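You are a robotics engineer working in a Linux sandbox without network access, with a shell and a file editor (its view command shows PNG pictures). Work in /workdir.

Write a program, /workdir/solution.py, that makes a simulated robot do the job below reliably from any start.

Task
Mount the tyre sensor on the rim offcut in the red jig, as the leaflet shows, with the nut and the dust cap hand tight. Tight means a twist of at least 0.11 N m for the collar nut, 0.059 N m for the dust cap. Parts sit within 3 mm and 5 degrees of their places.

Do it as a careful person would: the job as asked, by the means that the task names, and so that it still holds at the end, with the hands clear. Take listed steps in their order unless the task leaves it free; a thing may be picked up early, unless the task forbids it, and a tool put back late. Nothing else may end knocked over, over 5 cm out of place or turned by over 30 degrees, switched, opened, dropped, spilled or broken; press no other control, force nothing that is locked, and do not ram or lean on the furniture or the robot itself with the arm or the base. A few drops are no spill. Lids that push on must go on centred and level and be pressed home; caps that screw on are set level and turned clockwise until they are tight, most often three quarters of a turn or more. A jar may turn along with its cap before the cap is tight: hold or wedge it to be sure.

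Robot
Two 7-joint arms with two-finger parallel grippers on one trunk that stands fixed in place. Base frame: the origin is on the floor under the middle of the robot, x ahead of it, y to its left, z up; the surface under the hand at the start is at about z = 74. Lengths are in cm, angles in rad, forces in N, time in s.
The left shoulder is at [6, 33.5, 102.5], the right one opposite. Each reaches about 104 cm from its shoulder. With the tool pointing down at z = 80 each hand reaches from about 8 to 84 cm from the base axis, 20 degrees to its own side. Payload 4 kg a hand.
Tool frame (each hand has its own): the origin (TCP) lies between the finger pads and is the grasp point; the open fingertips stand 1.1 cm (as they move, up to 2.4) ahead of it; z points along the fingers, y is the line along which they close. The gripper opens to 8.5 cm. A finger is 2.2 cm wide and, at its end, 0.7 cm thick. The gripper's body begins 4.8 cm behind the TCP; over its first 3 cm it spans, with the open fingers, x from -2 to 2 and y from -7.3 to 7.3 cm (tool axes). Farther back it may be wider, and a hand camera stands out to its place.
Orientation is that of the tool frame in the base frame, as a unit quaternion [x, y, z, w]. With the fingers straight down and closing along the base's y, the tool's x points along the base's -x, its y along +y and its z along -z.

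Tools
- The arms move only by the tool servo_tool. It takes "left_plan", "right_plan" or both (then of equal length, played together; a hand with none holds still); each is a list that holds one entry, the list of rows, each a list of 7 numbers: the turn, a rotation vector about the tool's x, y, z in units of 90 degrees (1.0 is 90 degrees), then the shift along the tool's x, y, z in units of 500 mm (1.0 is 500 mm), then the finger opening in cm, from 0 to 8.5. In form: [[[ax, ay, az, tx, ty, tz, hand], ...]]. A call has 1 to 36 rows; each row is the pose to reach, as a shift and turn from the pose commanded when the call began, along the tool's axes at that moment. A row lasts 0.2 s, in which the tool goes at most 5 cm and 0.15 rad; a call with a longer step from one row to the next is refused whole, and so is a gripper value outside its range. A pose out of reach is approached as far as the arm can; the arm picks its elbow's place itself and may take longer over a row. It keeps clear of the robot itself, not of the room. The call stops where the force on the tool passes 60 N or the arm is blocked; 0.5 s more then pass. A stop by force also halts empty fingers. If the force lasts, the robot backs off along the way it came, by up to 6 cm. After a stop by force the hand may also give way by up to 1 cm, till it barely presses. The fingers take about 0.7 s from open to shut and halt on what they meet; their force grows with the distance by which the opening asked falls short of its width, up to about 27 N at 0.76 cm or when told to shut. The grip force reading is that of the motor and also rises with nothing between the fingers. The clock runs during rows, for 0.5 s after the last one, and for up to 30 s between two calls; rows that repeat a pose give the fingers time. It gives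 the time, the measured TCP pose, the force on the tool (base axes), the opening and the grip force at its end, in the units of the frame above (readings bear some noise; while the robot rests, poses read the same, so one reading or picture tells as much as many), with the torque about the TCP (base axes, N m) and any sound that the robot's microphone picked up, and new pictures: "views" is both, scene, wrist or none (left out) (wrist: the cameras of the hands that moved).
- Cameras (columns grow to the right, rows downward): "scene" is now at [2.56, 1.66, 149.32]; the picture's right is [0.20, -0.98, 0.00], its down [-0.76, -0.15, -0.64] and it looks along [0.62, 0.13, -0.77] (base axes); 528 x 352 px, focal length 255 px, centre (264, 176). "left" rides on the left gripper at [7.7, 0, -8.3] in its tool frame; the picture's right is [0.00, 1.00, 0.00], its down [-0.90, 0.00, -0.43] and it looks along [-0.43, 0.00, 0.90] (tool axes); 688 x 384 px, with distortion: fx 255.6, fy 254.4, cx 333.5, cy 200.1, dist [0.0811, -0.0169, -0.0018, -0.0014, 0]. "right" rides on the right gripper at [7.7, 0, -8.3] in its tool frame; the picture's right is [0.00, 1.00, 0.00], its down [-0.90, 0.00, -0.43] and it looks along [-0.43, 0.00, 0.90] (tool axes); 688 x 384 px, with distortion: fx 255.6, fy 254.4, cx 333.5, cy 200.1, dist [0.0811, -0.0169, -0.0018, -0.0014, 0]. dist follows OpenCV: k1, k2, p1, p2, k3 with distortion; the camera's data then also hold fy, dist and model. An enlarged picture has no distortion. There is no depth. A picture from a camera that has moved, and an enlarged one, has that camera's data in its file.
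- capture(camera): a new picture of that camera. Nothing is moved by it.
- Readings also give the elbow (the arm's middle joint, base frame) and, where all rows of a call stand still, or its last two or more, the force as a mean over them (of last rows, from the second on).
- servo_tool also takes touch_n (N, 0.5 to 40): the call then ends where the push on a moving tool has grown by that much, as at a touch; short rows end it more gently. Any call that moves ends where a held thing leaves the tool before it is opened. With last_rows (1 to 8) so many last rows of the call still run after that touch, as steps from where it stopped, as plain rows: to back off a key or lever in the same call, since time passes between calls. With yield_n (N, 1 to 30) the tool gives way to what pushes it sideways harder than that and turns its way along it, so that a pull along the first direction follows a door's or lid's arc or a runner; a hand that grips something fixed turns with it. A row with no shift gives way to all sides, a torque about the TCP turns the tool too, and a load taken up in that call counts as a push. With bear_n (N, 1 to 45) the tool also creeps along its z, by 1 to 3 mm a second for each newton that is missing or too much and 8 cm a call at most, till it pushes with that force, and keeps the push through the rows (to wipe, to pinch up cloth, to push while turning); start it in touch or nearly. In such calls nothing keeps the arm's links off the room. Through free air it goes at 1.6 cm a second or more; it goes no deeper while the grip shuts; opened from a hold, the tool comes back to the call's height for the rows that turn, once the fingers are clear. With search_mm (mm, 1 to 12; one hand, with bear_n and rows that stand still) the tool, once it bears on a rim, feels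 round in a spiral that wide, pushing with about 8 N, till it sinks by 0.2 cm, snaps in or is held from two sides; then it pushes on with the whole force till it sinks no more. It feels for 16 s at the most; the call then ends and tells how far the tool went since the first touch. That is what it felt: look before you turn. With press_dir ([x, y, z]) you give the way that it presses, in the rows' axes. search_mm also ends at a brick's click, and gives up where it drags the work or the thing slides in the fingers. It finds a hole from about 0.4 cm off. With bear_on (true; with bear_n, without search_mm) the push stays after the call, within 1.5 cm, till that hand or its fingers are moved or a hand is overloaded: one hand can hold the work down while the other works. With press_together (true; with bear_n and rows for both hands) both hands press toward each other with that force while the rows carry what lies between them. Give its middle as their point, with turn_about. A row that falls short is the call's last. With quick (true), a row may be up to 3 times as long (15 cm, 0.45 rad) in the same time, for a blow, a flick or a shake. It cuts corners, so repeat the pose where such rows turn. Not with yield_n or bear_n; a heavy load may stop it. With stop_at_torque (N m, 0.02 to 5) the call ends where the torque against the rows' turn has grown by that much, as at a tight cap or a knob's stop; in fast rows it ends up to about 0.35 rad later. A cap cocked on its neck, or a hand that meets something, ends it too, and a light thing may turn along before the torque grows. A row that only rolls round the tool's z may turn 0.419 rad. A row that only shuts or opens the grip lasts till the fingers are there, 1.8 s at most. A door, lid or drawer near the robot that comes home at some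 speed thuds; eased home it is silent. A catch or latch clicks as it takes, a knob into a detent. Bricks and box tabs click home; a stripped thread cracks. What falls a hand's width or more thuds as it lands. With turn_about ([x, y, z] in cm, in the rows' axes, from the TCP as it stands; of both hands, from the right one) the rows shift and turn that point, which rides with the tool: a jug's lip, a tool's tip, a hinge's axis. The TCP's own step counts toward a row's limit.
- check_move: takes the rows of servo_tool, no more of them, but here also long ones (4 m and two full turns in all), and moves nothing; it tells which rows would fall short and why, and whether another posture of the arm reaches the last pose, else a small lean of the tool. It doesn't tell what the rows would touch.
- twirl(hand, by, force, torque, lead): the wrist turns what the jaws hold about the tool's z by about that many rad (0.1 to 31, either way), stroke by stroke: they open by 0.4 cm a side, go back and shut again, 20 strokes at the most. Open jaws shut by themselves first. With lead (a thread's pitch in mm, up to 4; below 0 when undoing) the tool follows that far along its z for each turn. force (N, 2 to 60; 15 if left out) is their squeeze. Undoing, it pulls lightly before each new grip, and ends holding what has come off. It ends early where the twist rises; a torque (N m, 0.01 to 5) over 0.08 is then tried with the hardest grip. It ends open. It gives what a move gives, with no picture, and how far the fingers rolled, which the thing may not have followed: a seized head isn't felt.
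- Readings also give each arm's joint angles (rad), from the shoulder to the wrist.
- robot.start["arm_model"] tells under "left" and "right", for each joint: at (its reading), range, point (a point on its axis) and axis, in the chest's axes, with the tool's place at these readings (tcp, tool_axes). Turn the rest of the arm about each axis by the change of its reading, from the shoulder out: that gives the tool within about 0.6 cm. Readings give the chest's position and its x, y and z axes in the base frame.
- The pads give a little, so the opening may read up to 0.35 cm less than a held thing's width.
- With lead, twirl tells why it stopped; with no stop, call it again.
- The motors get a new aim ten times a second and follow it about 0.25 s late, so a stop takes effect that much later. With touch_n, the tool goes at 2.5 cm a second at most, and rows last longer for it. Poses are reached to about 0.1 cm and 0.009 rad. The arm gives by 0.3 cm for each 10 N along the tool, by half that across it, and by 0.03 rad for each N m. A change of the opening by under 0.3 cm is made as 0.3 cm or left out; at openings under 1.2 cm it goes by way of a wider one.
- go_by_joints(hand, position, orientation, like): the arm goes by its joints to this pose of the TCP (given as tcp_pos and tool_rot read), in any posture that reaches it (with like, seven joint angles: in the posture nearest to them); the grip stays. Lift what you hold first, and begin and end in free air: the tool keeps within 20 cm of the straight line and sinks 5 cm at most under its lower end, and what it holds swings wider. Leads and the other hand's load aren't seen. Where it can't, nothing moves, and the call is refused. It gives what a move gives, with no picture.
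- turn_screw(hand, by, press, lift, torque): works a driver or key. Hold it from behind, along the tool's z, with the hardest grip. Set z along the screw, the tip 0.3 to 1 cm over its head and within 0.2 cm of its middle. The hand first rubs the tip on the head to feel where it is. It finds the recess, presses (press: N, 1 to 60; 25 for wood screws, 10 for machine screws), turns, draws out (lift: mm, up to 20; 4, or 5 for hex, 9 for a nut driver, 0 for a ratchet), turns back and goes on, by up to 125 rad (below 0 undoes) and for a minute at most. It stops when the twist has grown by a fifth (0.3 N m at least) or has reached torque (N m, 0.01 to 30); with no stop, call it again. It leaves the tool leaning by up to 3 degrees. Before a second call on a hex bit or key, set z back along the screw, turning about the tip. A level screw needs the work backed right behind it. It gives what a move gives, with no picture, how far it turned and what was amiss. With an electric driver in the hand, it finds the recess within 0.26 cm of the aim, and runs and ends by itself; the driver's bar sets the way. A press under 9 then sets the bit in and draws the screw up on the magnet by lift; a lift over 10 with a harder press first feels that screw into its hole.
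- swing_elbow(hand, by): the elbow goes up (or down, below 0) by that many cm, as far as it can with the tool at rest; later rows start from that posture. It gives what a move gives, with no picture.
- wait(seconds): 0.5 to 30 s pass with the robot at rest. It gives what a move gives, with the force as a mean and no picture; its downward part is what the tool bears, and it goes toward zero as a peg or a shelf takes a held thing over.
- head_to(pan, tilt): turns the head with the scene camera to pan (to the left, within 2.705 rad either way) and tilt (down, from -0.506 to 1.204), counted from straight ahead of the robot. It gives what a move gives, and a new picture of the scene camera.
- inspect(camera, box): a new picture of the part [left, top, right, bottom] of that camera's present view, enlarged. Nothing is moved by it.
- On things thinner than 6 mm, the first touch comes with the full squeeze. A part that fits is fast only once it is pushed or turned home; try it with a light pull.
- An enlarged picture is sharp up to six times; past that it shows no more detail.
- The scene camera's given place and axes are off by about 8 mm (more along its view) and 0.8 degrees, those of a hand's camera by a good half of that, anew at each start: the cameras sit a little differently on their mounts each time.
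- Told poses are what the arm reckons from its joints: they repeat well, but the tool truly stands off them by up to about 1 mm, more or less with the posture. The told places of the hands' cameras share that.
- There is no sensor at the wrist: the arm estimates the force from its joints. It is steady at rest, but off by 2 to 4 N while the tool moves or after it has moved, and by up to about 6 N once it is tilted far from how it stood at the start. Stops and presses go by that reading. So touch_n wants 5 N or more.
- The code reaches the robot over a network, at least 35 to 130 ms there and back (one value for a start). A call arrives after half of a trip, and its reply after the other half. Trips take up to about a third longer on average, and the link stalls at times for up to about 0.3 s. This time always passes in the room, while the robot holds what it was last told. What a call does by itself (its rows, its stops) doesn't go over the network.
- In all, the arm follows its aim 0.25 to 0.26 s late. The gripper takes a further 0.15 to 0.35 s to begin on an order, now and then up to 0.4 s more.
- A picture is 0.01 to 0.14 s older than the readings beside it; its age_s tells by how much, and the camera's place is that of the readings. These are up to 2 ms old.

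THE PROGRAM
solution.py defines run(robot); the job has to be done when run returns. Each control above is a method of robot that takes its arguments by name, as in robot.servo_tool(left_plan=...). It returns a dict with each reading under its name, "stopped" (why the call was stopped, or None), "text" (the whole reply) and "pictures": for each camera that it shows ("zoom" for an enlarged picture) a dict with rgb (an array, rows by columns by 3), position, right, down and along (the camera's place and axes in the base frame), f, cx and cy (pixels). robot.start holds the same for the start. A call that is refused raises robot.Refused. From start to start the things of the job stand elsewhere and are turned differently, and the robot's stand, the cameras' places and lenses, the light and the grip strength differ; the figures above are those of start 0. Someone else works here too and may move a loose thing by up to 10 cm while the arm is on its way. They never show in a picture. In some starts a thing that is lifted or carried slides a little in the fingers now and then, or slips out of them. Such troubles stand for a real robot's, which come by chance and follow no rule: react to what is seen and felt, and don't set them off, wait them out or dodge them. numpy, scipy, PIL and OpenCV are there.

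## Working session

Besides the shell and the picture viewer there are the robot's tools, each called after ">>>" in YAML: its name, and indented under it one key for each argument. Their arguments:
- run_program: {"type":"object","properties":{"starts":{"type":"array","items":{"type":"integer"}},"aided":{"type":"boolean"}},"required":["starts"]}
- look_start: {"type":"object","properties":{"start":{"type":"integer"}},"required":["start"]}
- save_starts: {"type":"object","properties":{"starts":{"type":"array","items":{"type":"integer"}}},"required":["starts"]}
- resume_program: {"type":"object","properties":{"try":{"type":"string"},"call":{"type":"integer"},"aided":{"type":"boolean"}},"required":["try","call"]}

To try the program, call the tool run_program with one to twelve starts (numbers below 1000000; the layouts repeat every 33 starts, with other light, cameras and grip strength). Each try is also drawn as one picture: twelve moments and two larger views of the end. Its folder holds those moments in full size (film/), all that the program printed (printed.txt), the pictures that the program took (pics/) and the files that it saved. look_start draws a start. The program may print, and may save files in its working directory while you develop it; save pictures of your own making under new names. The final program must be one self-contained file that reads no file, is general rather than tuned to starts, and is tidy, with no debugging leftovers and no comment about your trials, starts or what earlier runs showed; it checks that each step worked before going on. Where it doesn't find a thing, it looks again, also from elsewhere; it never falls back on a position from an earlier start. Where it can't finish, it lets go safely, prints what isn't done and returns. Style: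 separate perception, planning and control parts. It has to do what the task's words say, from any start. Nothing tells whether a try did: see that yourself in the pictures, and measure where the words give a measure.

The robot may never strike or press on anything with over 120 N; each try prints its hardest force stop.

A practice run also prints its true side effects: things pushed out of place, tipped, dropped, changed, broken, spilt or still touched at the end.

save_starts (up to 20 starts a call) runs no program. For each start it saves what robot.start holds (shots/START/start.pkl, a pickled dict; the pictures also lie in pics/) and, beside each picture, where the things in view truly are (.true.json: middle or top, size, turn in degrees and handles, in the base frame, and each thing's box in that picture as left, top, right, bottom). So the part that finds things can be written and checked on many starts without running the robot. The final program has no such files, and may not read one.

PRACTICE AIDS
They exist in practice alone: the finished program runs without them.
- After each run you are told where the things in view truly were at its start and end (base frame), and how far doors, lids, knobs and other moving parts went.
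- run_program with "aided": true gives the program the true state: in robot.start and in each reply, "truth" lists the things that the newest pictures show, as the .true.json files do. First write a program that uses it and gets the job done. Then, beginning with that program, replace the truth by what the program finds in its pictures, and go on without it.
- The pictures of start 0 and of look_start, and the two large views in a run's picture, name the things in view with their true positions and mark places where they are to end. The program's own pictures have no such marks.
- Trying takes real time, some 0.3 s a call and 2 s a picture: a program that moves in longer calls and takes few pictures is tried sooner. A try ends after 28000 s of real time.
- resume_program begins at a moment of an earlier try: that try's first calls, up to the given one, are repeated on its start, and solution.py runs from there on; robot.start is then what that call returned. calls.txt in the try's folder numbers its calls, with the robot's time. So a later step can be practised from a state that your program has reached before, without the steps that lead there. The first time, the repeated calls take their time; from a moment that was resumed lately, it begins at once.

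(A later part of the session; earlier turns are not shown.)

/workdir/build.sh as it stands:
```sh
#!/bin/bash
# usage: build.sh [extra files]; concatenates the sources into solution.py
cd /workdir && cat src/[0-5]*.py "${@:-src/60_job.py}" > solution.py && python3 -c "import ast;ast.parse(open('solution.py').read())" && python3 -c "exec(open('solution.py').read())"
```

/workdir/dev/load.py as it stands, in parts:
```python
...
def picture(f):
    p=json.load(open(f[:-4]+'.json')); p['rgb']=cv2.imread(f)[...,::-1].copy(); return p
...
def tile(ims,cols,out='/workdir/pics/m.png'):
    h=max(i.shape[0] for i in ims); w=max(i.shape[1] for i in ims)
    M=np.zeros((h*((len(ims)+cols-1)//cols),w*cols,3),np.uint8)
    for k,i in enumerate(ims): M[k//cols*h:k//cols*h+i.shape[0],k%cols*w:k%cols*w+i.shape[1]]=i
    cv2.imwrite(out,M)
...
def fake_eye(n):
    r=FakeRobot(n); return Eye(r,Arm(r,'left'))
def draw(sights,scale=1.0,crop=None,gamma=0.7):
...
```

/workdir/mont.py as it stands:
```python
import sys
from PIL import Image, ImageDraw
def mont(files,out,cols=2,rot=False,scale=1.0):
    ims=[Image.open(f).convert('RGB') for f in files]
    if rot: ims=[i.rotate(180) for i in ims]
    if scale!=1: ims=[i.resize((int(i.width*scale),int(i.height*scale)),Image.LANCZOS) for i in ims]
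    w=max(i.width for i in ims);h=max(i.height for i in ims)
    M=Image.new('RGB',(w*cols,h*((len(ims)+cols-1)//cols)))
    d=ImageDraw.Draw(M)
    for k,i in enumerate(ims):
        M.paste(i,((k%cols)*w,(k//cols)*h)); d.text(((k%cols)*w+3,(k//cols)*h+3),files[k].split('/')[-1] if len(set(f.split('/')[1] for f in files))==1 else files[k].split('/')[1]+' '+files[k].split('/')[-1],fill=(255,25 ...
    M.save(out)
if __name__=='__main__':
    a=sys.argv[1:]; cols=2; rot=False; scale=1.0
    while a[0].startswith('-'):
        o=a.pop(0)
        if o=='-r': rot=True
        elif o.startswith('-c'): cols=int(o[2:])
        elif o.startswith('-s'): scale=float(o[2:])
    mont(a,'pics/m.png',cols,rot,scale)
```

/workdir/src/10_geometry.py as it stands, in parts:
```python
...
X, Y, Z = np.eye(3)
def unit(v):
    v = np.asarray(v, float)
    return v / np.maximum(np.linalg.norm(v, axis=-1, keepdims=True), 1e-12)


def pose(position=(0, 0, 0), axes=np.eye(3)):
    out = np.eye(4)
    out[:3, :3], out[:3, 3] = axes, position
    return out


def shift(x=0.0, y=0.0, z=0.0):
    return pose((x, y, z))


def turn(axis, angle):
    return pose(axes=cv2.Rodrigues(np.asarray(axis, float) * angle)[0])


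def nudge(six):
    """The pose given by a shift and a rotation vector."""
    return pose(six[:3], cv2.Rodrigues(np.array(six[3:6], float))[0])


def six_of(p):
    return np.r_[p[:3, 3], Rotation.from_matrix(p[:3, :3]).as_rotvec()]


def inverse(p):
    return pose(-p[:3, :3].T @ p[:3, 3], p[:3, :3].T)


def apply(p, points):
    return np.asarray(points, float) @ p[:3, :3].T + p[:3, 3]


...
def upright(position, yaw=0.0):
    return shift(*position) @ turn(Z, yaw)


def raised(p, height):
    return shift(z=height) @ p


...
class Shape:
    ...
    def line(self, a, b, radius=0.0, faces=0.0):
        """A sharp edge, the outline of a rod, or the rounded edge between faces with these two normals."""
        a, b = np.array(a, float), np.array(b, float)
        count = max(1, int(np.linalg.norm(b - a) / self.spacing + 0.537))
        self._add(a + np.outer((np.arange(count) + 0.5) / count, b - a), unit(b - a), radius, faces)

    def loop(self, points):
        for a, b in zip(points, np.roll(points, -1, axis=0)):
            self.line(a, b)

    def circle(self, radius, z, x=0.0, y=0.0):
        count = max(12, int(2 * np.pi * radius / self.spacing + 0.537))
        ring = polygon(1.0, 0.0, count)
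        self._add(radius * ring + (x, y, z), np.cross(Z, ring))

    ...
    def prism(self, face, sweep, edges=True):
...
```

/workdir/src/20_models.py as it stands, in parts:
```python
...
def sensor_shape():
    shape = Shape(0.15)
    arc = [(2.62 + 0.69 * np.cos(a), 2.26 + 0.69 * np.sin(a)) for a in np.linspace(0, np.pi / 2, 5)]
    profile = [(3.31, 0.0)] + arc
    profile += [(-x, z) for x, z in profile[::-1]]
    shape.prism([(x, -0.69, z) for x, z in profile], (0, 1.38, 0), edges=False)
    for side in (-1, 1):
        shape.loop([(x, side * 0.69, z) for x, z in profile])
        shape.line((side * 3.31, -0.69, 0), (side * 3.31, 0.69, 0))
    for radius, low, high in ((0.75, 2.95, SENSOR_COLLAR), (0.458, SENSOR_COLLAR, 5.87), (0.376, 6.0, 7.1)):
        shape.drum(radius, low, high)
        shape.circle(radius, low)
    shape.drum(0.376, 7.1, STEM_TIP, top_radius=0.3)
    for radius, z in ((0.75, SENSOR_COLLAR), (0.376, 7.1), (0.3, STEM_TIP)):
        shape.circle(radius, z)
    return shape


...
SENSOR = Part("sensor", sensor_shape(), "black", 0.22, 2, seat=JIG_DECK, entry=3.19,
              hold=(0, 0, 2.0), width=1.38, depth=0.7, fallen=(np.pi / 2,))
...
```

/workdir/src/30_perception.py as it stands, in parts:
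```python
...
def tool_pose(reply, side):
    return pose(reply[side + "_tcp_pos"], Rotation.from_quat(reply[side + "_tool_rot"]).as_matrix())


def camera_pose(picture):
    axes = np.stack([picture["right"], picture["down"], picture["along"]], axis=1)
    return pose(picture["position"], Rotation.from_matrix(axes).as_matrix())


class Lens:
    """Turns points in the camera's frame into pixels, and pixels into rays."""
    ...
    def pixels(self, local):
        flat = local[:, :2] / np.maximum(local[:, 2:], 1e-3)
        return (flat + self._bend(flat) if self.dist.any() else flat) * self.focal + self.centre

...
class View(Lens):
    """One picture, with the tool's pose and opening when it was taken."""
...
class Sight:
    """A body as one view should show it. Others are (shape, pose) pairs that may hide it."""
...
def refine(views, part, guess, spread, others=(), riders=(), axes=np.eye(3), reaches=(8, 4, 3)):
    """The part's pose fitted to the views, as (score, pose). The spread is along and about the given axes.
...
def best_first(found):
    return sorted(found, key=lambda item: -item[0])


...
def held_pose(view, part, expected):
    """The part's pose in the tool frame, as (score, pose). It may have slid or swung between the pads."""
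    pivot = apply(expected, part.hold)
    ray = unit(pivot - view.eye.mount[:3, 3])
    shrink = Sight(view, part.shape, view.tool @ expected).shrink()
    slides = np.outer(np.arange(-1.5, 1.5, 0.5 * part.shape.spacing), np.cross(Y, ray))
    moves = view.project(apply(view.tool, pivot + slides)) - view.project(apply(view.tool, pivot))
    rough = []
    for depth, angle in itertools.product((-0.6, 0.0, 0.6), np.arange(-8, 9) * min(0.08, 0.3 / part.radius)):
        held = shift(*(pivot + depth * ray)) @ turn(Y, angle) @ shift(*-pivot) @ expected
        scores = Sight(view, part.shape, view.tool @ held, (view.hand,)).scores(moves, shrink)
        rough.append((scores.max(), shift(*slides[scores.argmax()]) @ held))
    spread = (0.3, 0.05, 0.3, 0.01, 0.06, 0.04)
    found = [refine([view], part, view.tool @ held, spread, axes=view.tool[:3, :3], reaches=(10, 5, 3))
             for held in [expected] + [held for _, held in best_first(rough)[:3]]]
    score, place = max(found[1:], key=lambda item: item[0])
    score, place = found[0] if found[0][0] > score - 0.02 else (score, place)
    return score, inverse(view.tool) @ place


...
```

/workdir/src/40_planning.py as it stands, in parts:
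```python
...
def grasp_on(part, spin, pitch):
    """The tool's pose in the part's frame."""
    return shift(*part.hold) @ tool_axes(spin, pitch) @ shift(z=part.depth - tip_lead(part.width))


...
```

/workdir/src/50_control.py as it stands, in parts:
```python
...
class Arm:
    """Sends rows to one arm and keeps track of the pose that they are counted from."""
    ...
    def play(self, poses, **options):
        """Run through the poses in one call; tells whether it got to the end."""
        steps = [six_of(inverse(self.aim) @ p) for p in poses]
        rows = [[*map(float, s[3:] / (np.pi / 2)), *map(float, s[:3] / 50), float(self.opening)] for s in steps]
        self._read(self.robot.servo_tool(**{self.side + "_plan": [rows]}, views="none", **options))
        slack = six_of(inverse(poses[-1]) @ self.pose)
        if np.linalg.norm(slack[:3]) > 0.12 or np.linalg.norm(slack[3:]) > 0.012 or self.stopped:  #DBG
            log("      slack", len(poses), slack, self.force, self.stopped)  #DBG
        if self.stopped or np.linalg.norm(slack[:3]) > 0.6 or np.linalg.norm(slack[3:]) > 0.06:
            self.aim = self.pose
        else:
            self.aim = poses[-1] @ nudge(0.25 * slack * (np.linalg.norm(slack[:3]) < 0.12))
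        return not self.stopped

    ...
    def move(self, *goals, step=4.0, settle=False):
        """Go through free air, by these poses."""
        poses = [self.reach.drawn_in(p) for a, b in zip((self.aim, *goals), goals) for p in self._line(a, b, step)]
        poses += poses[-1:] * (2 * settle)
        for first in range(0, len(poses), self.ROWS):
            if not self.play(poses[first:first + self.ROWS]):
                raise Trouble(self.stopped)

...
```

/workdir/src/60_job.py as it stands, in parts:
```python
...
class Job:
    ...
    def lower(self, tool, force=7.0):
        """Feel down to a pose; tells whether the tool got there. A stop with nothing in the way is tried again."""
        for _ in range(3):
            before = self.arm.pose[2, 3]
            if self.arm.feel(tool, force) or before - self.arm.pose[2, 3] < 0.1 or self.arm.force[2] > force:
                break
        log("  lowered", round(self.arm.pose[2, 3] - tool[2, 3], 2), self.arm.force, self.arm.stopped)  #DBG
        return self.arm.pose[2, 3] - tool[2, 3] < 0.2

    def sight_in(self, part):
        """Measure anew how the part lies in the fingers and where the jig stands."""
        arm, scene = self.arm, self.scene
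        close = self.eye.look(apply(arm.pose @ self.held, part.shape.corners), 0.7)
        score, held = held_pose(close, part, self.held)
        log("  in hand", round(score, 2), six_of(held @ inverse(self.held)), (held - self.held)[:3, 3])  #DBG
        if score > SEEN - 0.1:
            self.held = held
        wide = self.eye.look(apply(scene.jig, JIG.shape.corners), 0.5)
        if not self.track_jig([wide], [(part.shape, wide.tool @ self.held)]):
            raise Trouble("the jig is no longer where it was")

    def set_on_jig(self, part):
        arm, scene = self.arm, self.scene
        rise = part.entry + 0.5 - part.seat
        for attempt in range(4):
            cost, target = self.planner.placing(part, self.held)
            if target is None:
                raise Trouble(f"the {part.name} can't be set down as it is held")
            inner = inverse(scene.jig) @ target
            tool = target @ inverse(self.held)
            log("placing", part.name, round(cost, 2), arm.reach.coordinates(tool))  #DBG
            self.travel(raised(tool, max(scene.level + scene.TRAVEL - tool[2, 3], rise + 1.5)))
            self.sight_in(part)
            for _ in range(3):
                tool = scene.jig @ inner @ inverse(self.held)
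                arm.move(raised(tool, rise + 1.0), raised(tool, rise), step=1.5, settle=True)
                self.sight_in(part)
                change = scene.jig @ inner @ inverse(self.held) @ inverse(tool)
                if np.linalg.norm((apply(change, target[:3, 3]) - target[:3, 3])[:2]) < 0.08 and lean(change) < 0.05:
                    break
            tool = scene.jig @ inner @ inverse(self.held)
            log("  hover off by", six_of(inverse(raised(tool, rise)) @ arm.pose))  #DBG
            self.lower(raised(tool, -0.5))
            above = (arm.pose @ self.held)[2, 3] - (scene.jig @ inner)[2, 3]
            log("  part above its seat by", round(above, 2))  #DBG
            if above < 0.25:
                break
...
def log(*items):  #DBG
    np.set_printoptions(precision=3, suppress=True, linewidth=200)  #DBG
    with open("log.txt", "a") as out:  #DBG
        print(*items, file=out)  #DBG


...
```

```bash
cd /workdir && tail -n +7 runs/024_start1/log.txt | cut -c1-220
```

```text
survey rim [(0.83, array([70.624, 26.29 , 75.454])), (0.6, array([70.959, 26.414, 75.231])), (0.53, array([70.626, 27.672, 75.45 ]))]
survey sensor [(0.58, array([59.972, 24.133, 75.09 ])), (0.43, array([60.526,  8.891, 75.098]))]
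survey grommet [(0.87, array([ 68.076, -12.403,  75.093])), (0.86, array([ 68.072, -12.37 ,  75.168])), (0.86, array([ 68.075, -12.373,  75.144]))]
survey collar nut [(0.76, array([ 59.18 , -10.33 ,  74.829])), (0.75, array([ 59.188, -10.333,  74.831])), (0.6, array([47.756,  8.175, 75.005]))]
survey dust cap [(0.86, array([ 50.692, -11.766,  75.034])), (0.85, array([ 50.683, -11.779,  75.003]))]
close look sensor [0.83, 0.19]
close look sensor [0.81, 0.46, 0.23, 0.15]
  stereo 0.82 [59.949 23.972  0.035 -0.005 -0.004  1.571]
  pre-grasp 0.7 [-0.003  0.013  0.01   0.     0.    -0.   ] [59.936 23.968 78.863  0.    -0.     1.571]
  lowered 0.03 [-1.1  1.5  1.9] None
  gripped 1.43 [-0.002 -0.024 -0.027 -0.    -0.003  0.005] [-1.3  1.3  1.8]
placing sensor 0.0 [66.13   7.268 80.645  0.001  0.003  2.817]
  in hand 0.69 [-0.274 -0.013  0.104  0.002 -0.01   0.005] [-0.313 -0.021  0.104]
  jig 0.83 [-0.015  0.008  0.032 -0.    -0.001 -0.   ]
  in hand 0.68 [-0.067  0.002  0.08   0.     0.012 -0.001] [-0.02   0.001  0.083]
  jig 0.83 [-0.018  0.002  0.004 -0.001  0.001  0.001]
  hover off by [-0.039 -0.067  0.047 -0.003  0.017 -0.   ]
      slack 9 [-0.109  0.    -1.232  0.001  0.004 -0.   ] [-1.7  2.9  2.9] stopped in row 7 (left hand): the force on the tool changed by as much as was asked; the commanded pose now lies on the row's line, as far along 
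      slack 6 [-0.094  0.016 -1.243  0.001  0.006 -0.   ] [-0.7  2.2  3.3] stopped in row 3 (left hand): the force on the tool changed by as much as was asked; the commanded pose now lies on the row's line, as far along 
  lowered 1.24 [-0.7  2.2  3.3] stopped in row 3 (left hand): the force on the tool changed by as much as was asked; the commanded pose now lies on the row's line, as far along as the tool got
  part above its seat by 0.74
placing sensor 0.0 [66.426  7.175 80.867 -0.001  0.006  2.822]
  in hand 0.71 [ 0.04  -0.001 -0.042 -0.    -0.005  0.002] [ 0.021 -0.001 -0.044]
  jig 0.8 [ 0.044  0.02   0.012  0.    -0.    -0.002]
  in hand 0.66 [-0.031  0.001  0.041  0.     0.005 -0.001] [-0.01  -0.     0.042]
  jig 0.82 [-0.026 -0.047 -0.008 -0.     0.002  0.002]
  hover off by [ 0.043 -0.051  0.038  0.001  0.005  0.   ]
      slack 9 [-0.061 -0.047 -1.251  0.001  0.005  0.   ] [-1.1  2.1  3.6] stopped in row 7 (left hand): the force on the tool changed by as much as was asked; the commanded pose now lies on the row's line, as far along 
      slack 6 [-0.021 -0.05  -1.281 -0.002 -0.002  0.   ] [-0.5  1.7  2.3] stopped in row 3 (left hand): the force on the tool changed by as much as was asked; the commanded pose now lies on the row's line, as far along 
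  lowered 1.28 [-0.5  1.7  2.3] stopped in row 3 (left hand): the force on the tool changed by as much as was asked; the commanded pose now lies on the row's line, as far along as the tool got
  part above its seat by 0.78
placing sensor 0.0 [66.434  7.145 80.869 -0.001  0.008  2.822]
  in hand 0.68 [ 0.034 -0.001 -0.046 -0.    -0.007  0.002] [ 0.005 -0.001 -0.048]
  jig 0.79 [ 0.023  0.018  0.015  0.    -0.001 -0.002]
  in hand 0.69 [-0.031  0.002  0.036  0.001  0.004 -0.001] [-0.016 -0.     0.037]
  jig 0.82 [-0.014 -0.004 -0.017 -0.     0.001  0.002]
  hover off by [-0.047  0.042 -0.003  0.002  0.005  0.001]
      slack 9 [-0.103 -0.01  -1.263  0.001  0.003  0.001] [-0.8  0.2  3.9] stopped in row 6 (left hand): the force on the tool changed by as much as was asked; the commanded pose now lies on the row's line, as far along 
      slack 6 [-0.068 -0.001 -1.293  0.002  0.005  0.001] [-0.3  0.   3.8] stopped in row 3 (left hand): the force on the tool changed by as much as was asked; the commanded pose now lies on the row's line, as far along 
  lowered 1.29 [-0.3  0.   3.8] stopped in row 3 (left hand): the force on the tool changed by as much as was asked; the commanded pose now lies on the row's line, as far along as the tool got
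  part above its seat by 0.79
placing sensor 0.0 [66.448  7.155 80.857 -0.002  0.005  2.823]
  in hand 0.69 [ 0.034 -0.001 -0.039 -0.001 -0.004  0.002] [ 0.018  0.    -0.04 ]
  jig 0.79 [ 0.004  0.022  0.017  0.    -0.001 -0.002]
  in hand 0.71 [ 0.034  0.003  0.073  0.001  0.038 -0.003] [0.181 0.    0.082]
  jig 0.82 [-0.014 -0.01  -0.01  -0.     0.     0.002]
  in hand 0.71 [-0.082 -0.001 -0.013 -0.    -0.026  0.003] [-0.185  0.    -0.018]
  jig 0.82 [-0.021 -0.013  0.002  0.     0.    -0.001]
  in hand 0.71 [-0.001 -0.001 -0.002  0.    -0.002 -0.   ] [-0.008 -0.002 -0.002]
  jig 0.84 [ 0.016  0.013 -0.009 -0.     0.001  0.001]
  hover off by [ 0.024 -0.034  0.016  0.004 -0.001  0.002]
      slack 9 [ 0.006 -0.038 -1.334  0.005  0.003  0.   ] [-3.1  2.2  2.8] stopped in row 6 (left hand): the force on the tool changed by as much as was asked; the commanded pose now lies on the row's line, as far along 
      slack 6 [-0.029 -0.016 -1.303  0.     0.001 -0.002] [-2.3  0.1  2.3] stopped in row 4 (left hand): the force on the tool changed by as much as was asked; the commanded pose now lies on the row's line, as far along 
  lowered 1.3 [-2.3  0.1  2.3] stopped in row 4 (left hand): the force on the tool changed by as much as was asked; the commanded pose now lies on the row's line, as far along as the tool got
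  part above its seat by 0.8
TROUBLE the sensor won't go into its place 1.43 [66.45  7.17 83.83]
```

```bash
cd /workdir && ls runs/024_start1/pics | grep png | tr '\n' ' '; cat > dev/t4.py <<'EOF'
exec(open('/workdir/dev/load.py').read())
eye=fake_eye(1)
L=open('runs/024_start1/log.txt').read()
print([l for l in L.splitlines() if l.startswith('calibrated')])
eye.mount=eye.told_mount@nudge([-0.169,-0.272,-0.666,0.004,0,0.005])
d='runs/024_start1/pics/'
fs=sorted(glob.glob(d+'*_zoom.png'))[13:16]; print(fs)
place=upright((59.936,23.968,75.09+0.04),1.571)
v0=View(picture(fs[0]),eye,2.8)
v1=View(picture(fs[1]),eye,1.43)
held=inverse(grasp_on(SENSOR,0,0)) 
s,h=held_pose(v1,SENSOR,held); print(s,h-held)
ims=[draw([Sight(v0,SENSOR.shape,place,(v0.hand,)),Sight(v0,*v0.hand)]),draw([Sight(v1,SENSOR.shape,v1.tool@held,(v1.hand,)),Sight(v1,*v1.hand,((SENSOR.shape,v1.tool@held),))]),draw([Sight(v1,SENSOR.shape,v1.tool@h,(v1.hand,))])]
tile(ims,2)
EOF
rm -f pics/m.png; python3 dev/t4.py
```

```text
000_left.png 000_right.png 000_scene.png 005_left.png 006_zoom.png 008_zoom.png 009_zoom.png 010_zoom.png 011_zoom.png 012_zoom.png 014_zoom.png 017_zoom.png 019_zoom.png 023_zoom.png 026_zoom.png 030_zoom.png 032_zoom.png 036_zoom.png 043_zoom.png 044_zoom.png 046_zoom.png 047_zoom.png 053_zoom.png 054_zoom.png 057_zoom.png 058_zoom.png 064_zoom.png 065_zoom.png 067_zoom.png 068_zoom.png 074_zoom.png 075_zoom.png 078_zoom.png 079_zoom.png 081_zoom.png 082_zoom.png 084_zoom.png 085_zoom.png ['calibrated 0.74 [-0.171 -0.287 -0.651  0.004  0.     0.004] [66.132  7.268 75.069  0.     0.    -0.319]']
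['runs/024_start1/pics/036_zoom.png', 'runs/024_start1/pics/043_zoom.png', 'runs/024_start1/pics/044_zoom.png']
0.6822187900543213 [[ 0.    -0.001  0.007 -0.303]
 [-0.001 -0.     0.002 -0.027]
 [-0.007  0.002  0.     0.11 ]
 [ 0.     0.     0.     0.   ]]
```

View /workdir/pics/m.png

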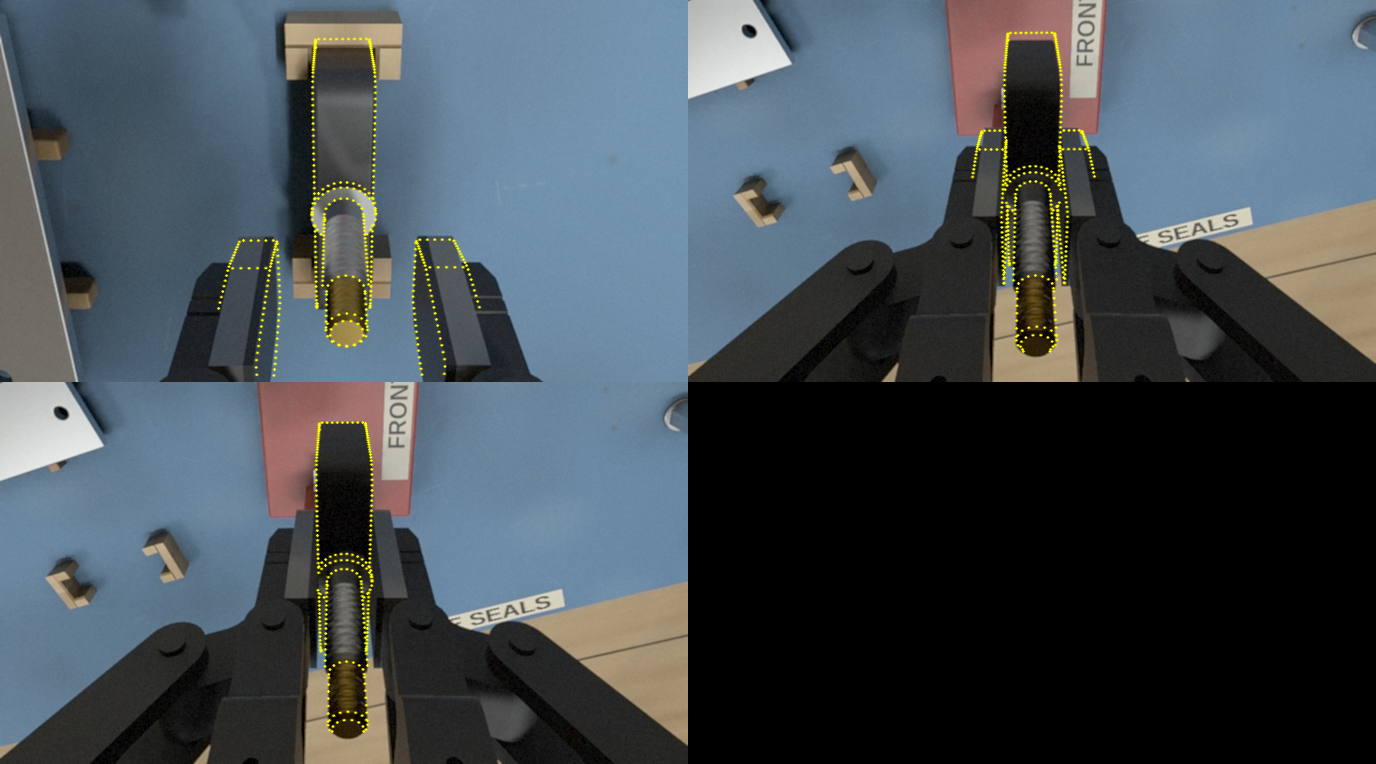

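```bash
cd /workdir && cat runs/024_start1/calls.txt | sed -n 28,42p; cat > dev/side.py <<'EOF'
def log(*items):
    np.set_printoptions(precision=3, suppress=True, linewidth=200)
    with open("log.txt", "a") as out:
        print(*items, file=out)
def run(robot):
    L=tool_pose(robot.start,'left'); log(L, robot.start['left_width'])
    robot.head_to(pan=0.1,tilt=0.8)
    pic=robot.capture(camera='scene')['pictures']['scene']
    p=Lens(pic).pixels(apply(inverse(camera_pose(pic)),[L[:3,3]]))[0]
    robot.inspect(camera='scene',box=[int(p[0]-44),int(p[1]-29),int(p[0]+44),int(p[1]+29)])
    right=Arm(robot,'right')
    # camera level, looking along the left tool's y
    look=-L[:3,1] if L[1,1]<0 else L[:3,1]
    look=unit(look*np.array([1,1,0])); look=look if look[1]>0 else -look
    cam=pose(L[:3,3]-look*22+np.array([0,0,-1.]),np.stack([np.cross(Z,look),Z,look],1))
    mount=inverse(right.pose)@camera_pose(robot.capture(camera='right')['pictures']['right'])
    cam=cam@turn(Z,np.pi) if (cam@inverse(mount))[2,3]>cam[2,3] else cam
    tool=cam@inverse(mount)
    tool=raised(tool,4); log(tool)
    r=robot.go_by_joints(hand='right',position=list(tool[:3,3]),orientation=list(Rotation.from_matrix(tool[:3,:3]).as_quat()))
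    pic=robot.capture(camera='right')['pictures']['right']
    p=Lens(pic).pixels(apply(inverse(camera_pose(pic)),[L[:3,3]]))[0]
    robot.inspect(camera='right',box=[int(p[0]-115),int(p[1]-64),int(p[0]+115),int(p[1]+64)])
EOF
./build.sh dev/side.py
```

```text
28 58.0 s servo_tool
29 58.1 s inspect
30 62.0 s servo_tool
31 63.2 s servo_tool
32 64.8 s servo_tool
33 68.2 s servo_tool
34 68.3 s inspect
35 68.6 s inspect
36 70.6 s servo_tool
37 70.7 s inspect
38 71.1 s inspect
39 73.2 s servo_tool
40 74.5 s servo_tool
41 75.7 s servo_tool
42 77.4 s servo_tool
```

```bash
cd /workdir && sed -i 's/\[2,3\]>cam\[2,3\] else cam/[2,3]<cam[2,3] else cam/; s/tool=raised(tool,4); log(tool)/tool=raised(tool,0); log(tool)/' dev/side.py && ./build.sh dev/side.py
```

```text
(no output)
```

>>> resume_program:
  try: "024_start1"
  call: 33

```text
start 1: the program ran to its end; ended at 80 s after 7 calls; force stops 0; side effects: rim sensor is still touched; picture: runs/025_start1/film.png
truly, at the start (base frame, cm): valve jig middle [66.2, 7.3, 78.3], turned -18.0 degrees; upright tyre sensor middle [60.0, 24.0, 78.7], turned -90.0 degrees; sealing grommet middle [68.0, -12.0, 76.3], turned -90.0 degrees; wheel rim offcut middle [70.9, 26.0, 76.9], turned -90.0 degrees; collar nut middle [59.3, -10.2, 76.0], turned 140.0 degrees; dust cap middle [50.8, -11.8, 75.9], turned -101.0 degrees; blue parts board middle [63.0, 4.0, 75.1], turned -90.0 degrees
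truly, at the end (base frame, cm): valve jig middle [66.2, 7.3, 78.3], turned -18.0 degrees; upright tyre sensor middle [66.1, 7.3, 89.4], turned -19.0 degrees; sealing grommet middle [68.0, -12.0, 76.3], turned -90.0 degrees; wheel rim offcut middle [70.9, 26.0, 76.9], turned -90.0 degrees; collar nut middle [59.3, -10.2, 76.0], turned 140.0 degrees; dust cap middle [50.8, -11.8, 75.9], turned -101.0 degrees; blue parts board middle [63.0, 4.0, 75.1], turned -90.0 degrees; valve mount leaflet middle [89.8, 4.0, 87.3], turned -90.0 degrees
```

```bash
cd /workdir && cat runs/025_start1/log.txt; ls runs/025_start1/pics | grep png; rm -f pics/m.png; python3 mont.py -c2 $(ls runs/025_start1/pics/*zoom.png | tail -2)
```

```text
[[ 0.947 -0.322 -0.    66.14 ]
 [-0.322 -0.947 -0.002  7.25 ]
 [ 0.     0.002 -1.    89.59 ]
 [ 0.     0.     0.     1.   ]] 1.43
[[-0.137 -0.947  0.29  62.599]
 [-0.409  0.321  0.854 -3.318]
 [-0.902 -0.001 -0.432 91.928]
 [ 0.     0.     0.     1.   ]]
044_scene.png
045_scene.png
046_zoom.png
047_right.png
050_right.png
051_zoom.png
```

View /workdir/pics/m.png

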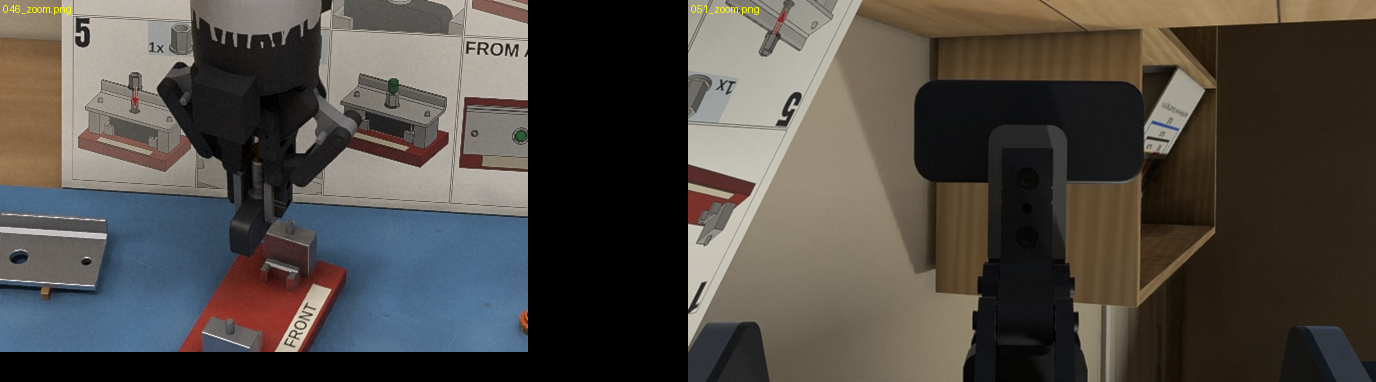

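```bash
cd /workdir && cat > dev/t5.py <<'EOF'
exec(open('/workdir/dev/load.py').read())
p=picture('runs/025_start1/pics/051_zoom.png'); print(p['f'],p['position'])
im=p['rgb'][60:200,210:480,::-1]
im=np.clip(255*(im/255.)**0.5,0,255).astype(np.uint8)
im=cv2.resize(im,None,fx=5,fy=5,interpolation=cv2.INTER_CUBIC)
s=228/6.62
for r,c in ((0.55,(0,255,255)),(0.69,(0,0,255))):
    for sx in (-1,1):
        for sz in (-1,1):
            for a in np.linspace(0,np.pi/2,7):
                x=341.0-210+s*sx*(3.31-r+r*np.cos(a)); y=131.3-60+s*sz*(1.475-r+r*np.sin(a))
                cv2.circle(im,(int(x*5),int(y*5)),2,c,-1)
cv2.imwrite('pics/m.png',im)
EOF
rm -f pics/m.png; python3 dev/t5.py
```

```text
763.8 [59.22, -13.51, 88.61]
```

View /workdir/pics/m.png

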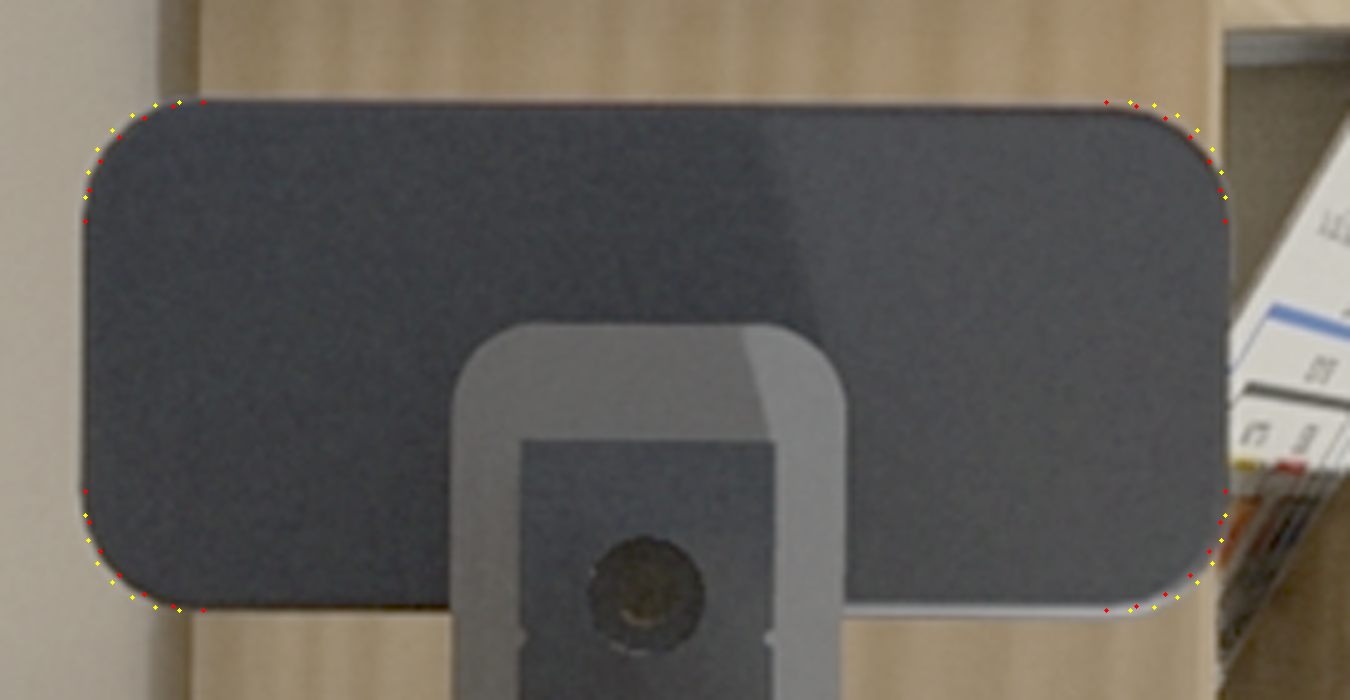

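```bash
cd /workdir && python3 - <<'EOF'
def sub(f,a,b):
    s=open(f).read(); assert s.count(a)==1,(f,a,s.count(a)); open(f,'w').write(s.replace(a,b))
sub('src/20_models.py','''    arc = [(2.62 + 0.69 * np.cos(a), 2.26 + 0.69 * np.sin(a)) for a in np.linspace(0, np.pi / 2, 5)]
    profile = [(3.31, 0.0)] + arc
    profile += [(-x, z) for x, z in profile[::-1]]
    shape.prism([(x, -0.69, z) for x, z in profile], (0, 1.38, 0), edges=False)
    for side in (-1, 1):
        shape.loop([(x, side * 0.69, z) for x, z in profile])
        shape.line((side * 3.31, -0.69, 0), (side * 3.31, 0.69, 0))
''','''    profile = []
    for quarter, (x, z) in enumerate(((2.62, 2.26), (-2.62, 2.26), (-2.62, 0.69), (2.62, 0.69))):
        arc = [np.array((np.cos(a), 0, np.sin(a))) for a in (quarter + np.linspace(0, 1, 5)) * np.pi / 2]
        profile += [(x, -0.69, z) + 0.69 * outward for outward in arc]
        shape.line((x, -0.69, z), (x, 0.69, z), 0.69, (arc[0], arc[-1]))
    shape.prism(profile, (0, 1.38, 0), edges=False)
    shape.loop(profile)
    shape.loop(profile + 1.38 * Y[None])
''')
EOF
cat > dev/t4.py <<'EOF'
exec(open('/workdir/dev/load.py').read())
eye=fake_eye(1)
eye.mount=eye.told_mount@nudge([-0.171,-0.287,-0.651,0.004,0,0.004])
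d='runs/024_start1/pics/'
ims=[]
held=inverse(grasp_on(SENSOR,0,0)) 
for n in (43,46,53,57,64,67,74,78,81,84):
    v1=View(picture(d+'%03d_zoom.png'%n),eye,1.43)
    s,h=held_pose(v1,SENSOR,held); print(n,round(s,2),apply(h,SENSOR.hold)-apply(held,SENSOR.hold),six_of(h@inverse(held))[3:],apply(h,(0,0,0))-apply(held,(0,0,0)))
    if n in (43,46): ims.append(draw([Sight(v1,SENSOR.shape,v1.tool@h,(v1.hand,))],2.0,(400,760)))
tile(ims,2)
EOF
rm -f pics/m.png; python3 dev/t4.py
```

```text
43 0.74 [-0.095 -0.022  0.186] [ 0.003  0.039 -0.001] [-0.016 -0.028  0.185]
46 0.74 [-0.101 -0.015  0.194] [ 0.001  0.039 -0.001] [-0.022 -0.018  0.193]
53 0.72 [-0.092 -0.022  0.184] [ 0.003  0.039 -0.   ] [-0.015 -0.028  0.183]
57 0.71 [-0.112 -0.017  0.198] [ 0.002  0.038 -0.002] [-0.036 -0.022  0.196]
64 0.73 [-0.102 -0.022  0.2  ] [0.003 0.041 0.   ] [-0.019 -0.028  0.199]
67 0.72 [-0.174 -0.015  0.377] [ 0.003  0.078 -0.001] [-0.019 -0.021  0.371]
74 0.73 [-0.1   -0.021  0.207] [0.003 0.044 0.001] [-0.013 -0.027  0.205]
78 0.71 [-0.108 -0.019  0.197] [ 0.003  0.039 -0.002] [-0.031 -0.025  0.195]
81 0.71 [-0.107 -0.023  0.205] [0.004 0.042 0.001] [-0.024 -0.031  0.203]
84 0.71 [-0.122 -0.016  0.245] [ 0.002  0.049 -0.001] [-0.023 -0.02   0.243]
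```

View /workdir/pics/m.png

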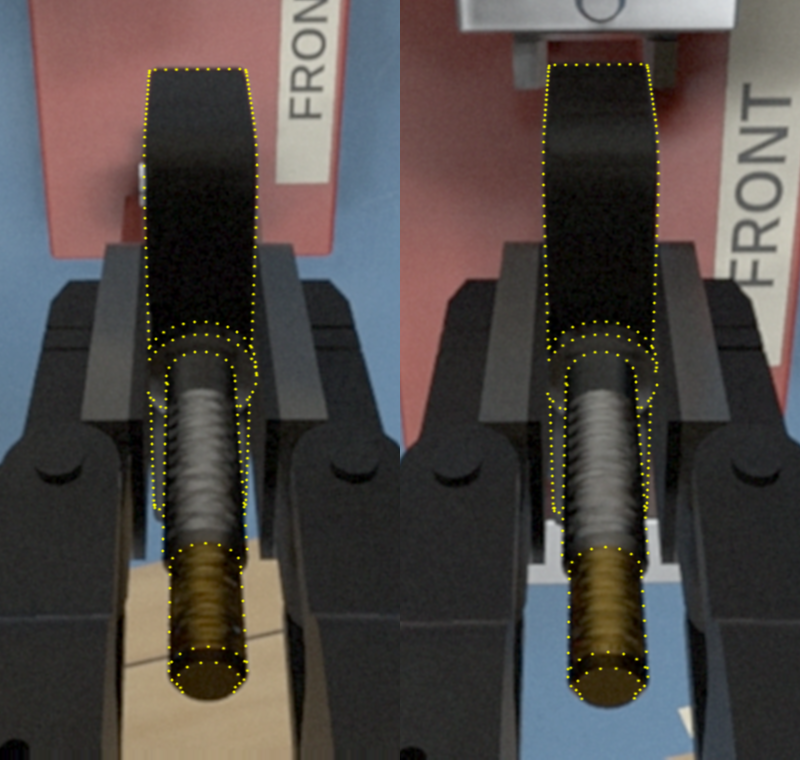

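```bash
cd /workdir && python3 - <<'EOF'
def sub(f,a,b):
    s=open(f).read(); assert s.count(a)==1,(f,a,s.count(a)); open(f,'w').write(s.replace(a,b))
sub('src/30_perception.py','''    spread = (0.3, 0.05, 0.3, 0.01, 0.06, 0.04)
    found = [refine([view], part, view.tool @ held, spread, axes=view.tool[:3, :3], reaches=(10, 5, 3))
             for held in [expected] + [held for _, held in best_first(rough)[:3]]]
    score, place = max(found[1:], key=lambda item: item[0])
    score, place = found[0] if found[0][0] > score - 0.02 else (score, place)
    return score, inverse(view.tool) @ place
''','''
    def fitted(held, spread):
        score, place = refine([view], part, view.tool @ held, spread, axes=view.tool[:3, :3], reaches=(10, 5, 3))
        return score, inverse(view.tool) @ place

    unmoved = fitted(expected, (0.006, 0.03, 0.006, 0.002, 0.001, 0.01))
    moved = best_first(fitted(held, (0.2, 0.05, 0.2, 0.01, 0.03, 0.04)) for _, held in best_first(rough)[:4])[0]
    for s, h in (unmoved, moved):  #DBG
        log("    held", round(s, 2), apply(h, part.hold) - pivot, six_of(h @ inverse(expected))[3:])  #DBG
    return moved if moved[0] > unmoved[0] + 0.05 else unmoved
''')
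sub('src/60_job.py','''        log("  in hand", round(score, 2), six_of(held @ inverse(self.held)), (held - self.held)[:3, 3])  #DBG
''','')
sub('src/60_job.py','''        for attempt in range(4):
            cost, target''','''        for offset in (0.0, 0.0, 0.18, -0.18, 0.36, -0.36):
            cost, target''')
sub('src/60_job.py','''            tool = scene.jig @ inner @ inverse(self.held)
            log("  hover off by", six_of(inverse(raised(tool, rise)) @ arm.pose))  #DBG
''','''            tool = scene.jig @ inner @ inverse(self.held)
            tool = shift(*offset * np.cross(Z, tool[:3, 1])) @ tool
            arm.move(raised(tool, rise), settle=True)
            log("  hover off by", six_of(inverse(raised(tool, rise)) @ arm.pose))  #DBG
''')
sub('src/50_control.py','self.force, self.stopped)  #DBG','self.force, (self.stopped or "")[:70])  #DBG')
sub('src/60_job.py','self.arm.force, self.arm.stopped)  #DBG','self.arm.force)  #DBG')
s=open('dev/load.py').read()
if 'def log' not in s: open('dev/load.py','a').write('def log(*a): print(*a)\n')
EOF
python3 dev/t4.py | head -9; ./build.sh
```

```text
    held 0.74 [-0.002 -0.017 -0.001] [ 0.     0.    -0.003]
    held 0.74 [-0.1   -0.021  0.204] [ 0.003  0.044 -0.001]
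43 0.74 [-0.002 -0.017 -0.001] [ 0.     0.    -0.003] [-0.002 -0.018 -0.001]
    held 0.67 [-0.002 -0.022 -0.002] [0.001 0.    0.004]
    held 0.64 [ 0.208 -0.016  0.33 ] [ 0.002  0.144 -0.   ]
46 0.67 [-0.002 -0.022 -0.002] [0.001 0.    0.004] [-0.002 -0.023 -0.002]
    held 0.72 [-0.003 -0.019 -0.001] [ 0.001  0.    -0.001]
    held 0.73 [-0.2   -0.014  0.485] [ 0.003  0.106 -0.002]
53 0.72 [-0.003 -0.019 -0.001] [ 0.001  0.    -0.001] [-0.002 -0.02  -0.001]
```

>>> run_program:
  starts: [1]

```text
start 1: the program ran to its end; ended at 148 s after 88 calls; force stops 0; side effects: rim offcut is still touched; picture: runs/026_start1/film.png
truly, at the start (base frame, cm): valve jig middle [66.2, 7.3, 78.3], turned -18.0 degrees; upright tyre sensor middle [60.0, 24.0, 78.7], turned -90.0 degrees; sealing grommet middle [68.0, -12.0, 76.3], turned -90.0 degrees; wheel rim offcut middle [70.9, 26.0, 76.9], turned -90.0 degrees; collar nut middle [59.3, -10.2, 76.0], turned 140.0 degrees; dust cap middle [50.8, -11.8, 75.9], turned -101.0 degrees; blue parts board middle [63.0, 4.0, 75.1], turned -90.0 degrees
truly, at the end (base frame, cm): valve jig middle [66.2, 7.3, 78.3], turned -18.0 degrees; upright tyre sensor middle [66.2, 7.3, 80.5], turned -18.0 degrees; sealing grommet middle [66.2, 7.2, 80.5], turned -79.0 degrees; wheel rim offcut middle [66.3, 7.7, 88.9], turned -19.0 degrees; collar nut middle [59.3, -10.2, 76.0], turned 140.0 degrees; dust cap middle [50.8, -11.8, 75.9], turned -101.0 degrees; blue parts board middle [63.0, 4.0, 75.1], turned -90.0 degrees; valve mount leaflet middle [89.8, 4.0, 87.3], turned -90.0 degrees
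```

```bash
cd /workdir && tail -n +15 runs/026_start1/log.txt | cut -c1-200; ls runs/026_start1/pics | grep png | tail -22 | tr '\n' ' '
```

```text
  pre-grasp 0.78 [-0.048 -0.007  0.005  0.     0.     0.002] [59.938 23.963 78.897  0.    -0.     1.57 ]
  lowered 0.01 [-0.2  0.8  2.5]
  gripped 1.43 [-0.037 -0.012 -0.013 -0.    -0.003  0.005] [-0.3  0.8  2.7]
placing sensor 0.0 [66.094  7.281 80.64   0.001  0.003  2.818]
    held 0.72 [-0.004 -0.008 -0.002] [ 0.001 -0.    -0.   ]
    held 0.76 [-0.102 -0.025  0.17 ] [0.008 0.031 0.004]
  jig 0.82 [ 0.003  0.011  0.034 -0.    -0.001 -0.001]
      slack 8 [ 0.031 -0.065 -0.098 -0.002  0.005 -0.006] [-0.1  1.4  1.5] 
    held 0.7 [-0.003 -0.003 -0.001] [ 0.001 -0.     0.006]
    held 0.69 [ 0.011 -0.037 -0.056] [ 0.009 -0.013  0.02 ]
  jig 0.87 [-0.011 -0.01  -0.008 -0.001  0.002  0.002]
      slack 3 [ 0.031 -0.074 -0.107 -0.001  0.006  0.002] [-0.1  1.3  1.5] 
  hover off by [ 0.031 -0.074 -0.107 -0.001  0.006  0.002]
      slack 9 [ 0.027 -0.051 -0.537 -0.001  0.004  0.002] [-0.5 -0.5  2.6] stopped in row 9 (left hand): the force on the tool changed by as much
      slack 3 [ 0.036 -0.054 -0.537 -0.001  0.002  0.002] [-0.1 -0.6  2.2] stopped in row 3 (left hand): the force on the tool changed by as much
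  lowered 0.54 [-0.1 -0.6  2.2]
  part above its seat by 0.04
  jig 0.79 [ 0.025 -0.018  0.016  0.001 -0.006 -0.003]
  check sensor 0.73 [-0.053  0.007  1.766 -0.011 -0.    -3.136]
CHECK sensor True
close look grommet [0.86]
close look grommet [0.86]
  stereo 0.86 [ 67.942 -12.017   0.873  -0.009  -0.01    0.001]
  pre-grasp 0.82 [-0.008  0.039 -0.039  0.     0.     0.   ] [ 67.4   -11.67   78.026  -0.15   -0.26    2.619]
  lowered -0.06 [1.5 2.  0.8]
  gripped 1.89 [-0.003 -0.01   0.068  0.003 -0.001 -0.001] [1.5 1.8 0.8]
placing grommet 1.74 [65.52   7.451 82.134 -0.089 -0.283  2.828]
    held 0.78 [ 0.01  -0.028  0.007] [-0.    -0.    -0.002]
    held 0.79 [-0.006 -0.022  0.034] [-0.013 -0.012 -0.066]
  jig 0.9 [ 0.001  0.018  0.007  0.001 -0.001  0.002]
    held 0.75 [ 0.001 -0.007  0.001] [-0.    -0.    -0.003]
    held 0.74 [-0.424  0.02   0.531] [-0.002 -0.255 -0.009]
  jig 0.85 [-0.003 -0.015  0.013 -0.     0.001  0.   ]
  hover off by [ 0.019 -0.052  0.034 -0.001 -0.004 -0.002]
      slack 18 [ 0.12  -0.005 -0.49  -0.001 -0.004 -0.002] [0.3 1.3 4.7] stopped in row 18 (left hand): the force on the tool changed by as muc
      slack 3 [ 0.207 -0.004 -0.452 -0.001  0.    -0.002] [-1.2  0.8  4.6] stopped in row 3 (left hand): the force on the tool changed by as much
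  lowered 0.49 [-1.2  0.8  4.6]
  part above its seat by -0.01
  jig 0.77 [ 0.015  0.018 -0.029  0.004  0.008 -0.003]
  check sensor 0.74 [ 0.032 -0.024  1.74   0.008 -0.01  -3.141]
  check grommet 0.77 [-0.008 -0.041  4.974  0.008  0.01   0.53 ]
CHECK grommet True
close look rim [0.96, 0.96]
close look rim [0.94, 0.94, 0.57, 0.56]
  stereo 0.95 [70.44  25.976  0.889  0.008 -0.003 -1.573]
  pre-grasp 0.86 [-0.036 -0.028 -0.006  0.     0.     0.   ] [70.822 26.011 77.71   0.    -0.     1.569]
  lowered -0.01 [-1.9  2.9  3.8]
  gripped 5.56 [ 0.011  0.002  0.    -0.    -0.003 -0.002] [-2.   3.   3.3]
placing rim 0.0 [66.302  7.609 82.111  0.007  0.003  2.823]
      slack 14 [-0.025 -0.067 -0.101 -0.002  0.002  0.006] [-1.   1.5  0.1] 
    held 0.75 [ 0.    -0.066 -0.003] [-0.001  0.     0.002]
    held 0.73 [ 0.026 -0.063 -0.046] [-0.002  0.006  0.002]
  jig 0.25 [-0.023  0.011  0.002 -0.001 -0.001  0.001]
TROUBLE the jig is no longer where it was 5.56 [66.3   7.68 89.68]
046_zoom.png 047_zoom.png 056_zoom.png 057_zoom.png 059_zoom.png 060_zoom.png 063_zoom.png 065_zoom.png 068_zoom.png 074_zoom.png 075_zoom.png 077_zoom.png 078_zoom.png 087_zoom.png 088_zoom.png 091_zoom.png 092_zoom.png 094_zoom.png 096_zoom.png 100_zoom.png 106_zoom.png 107_zoom.png 
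```

```bash
cd /workdir && rm -f pics/m.png; python3 mont.py -r -c3 -s0.75 runs/026_start1/pics/{074,075,077,078,087,088,100,106,107}_zoom.png
```

```text
(no output)
```

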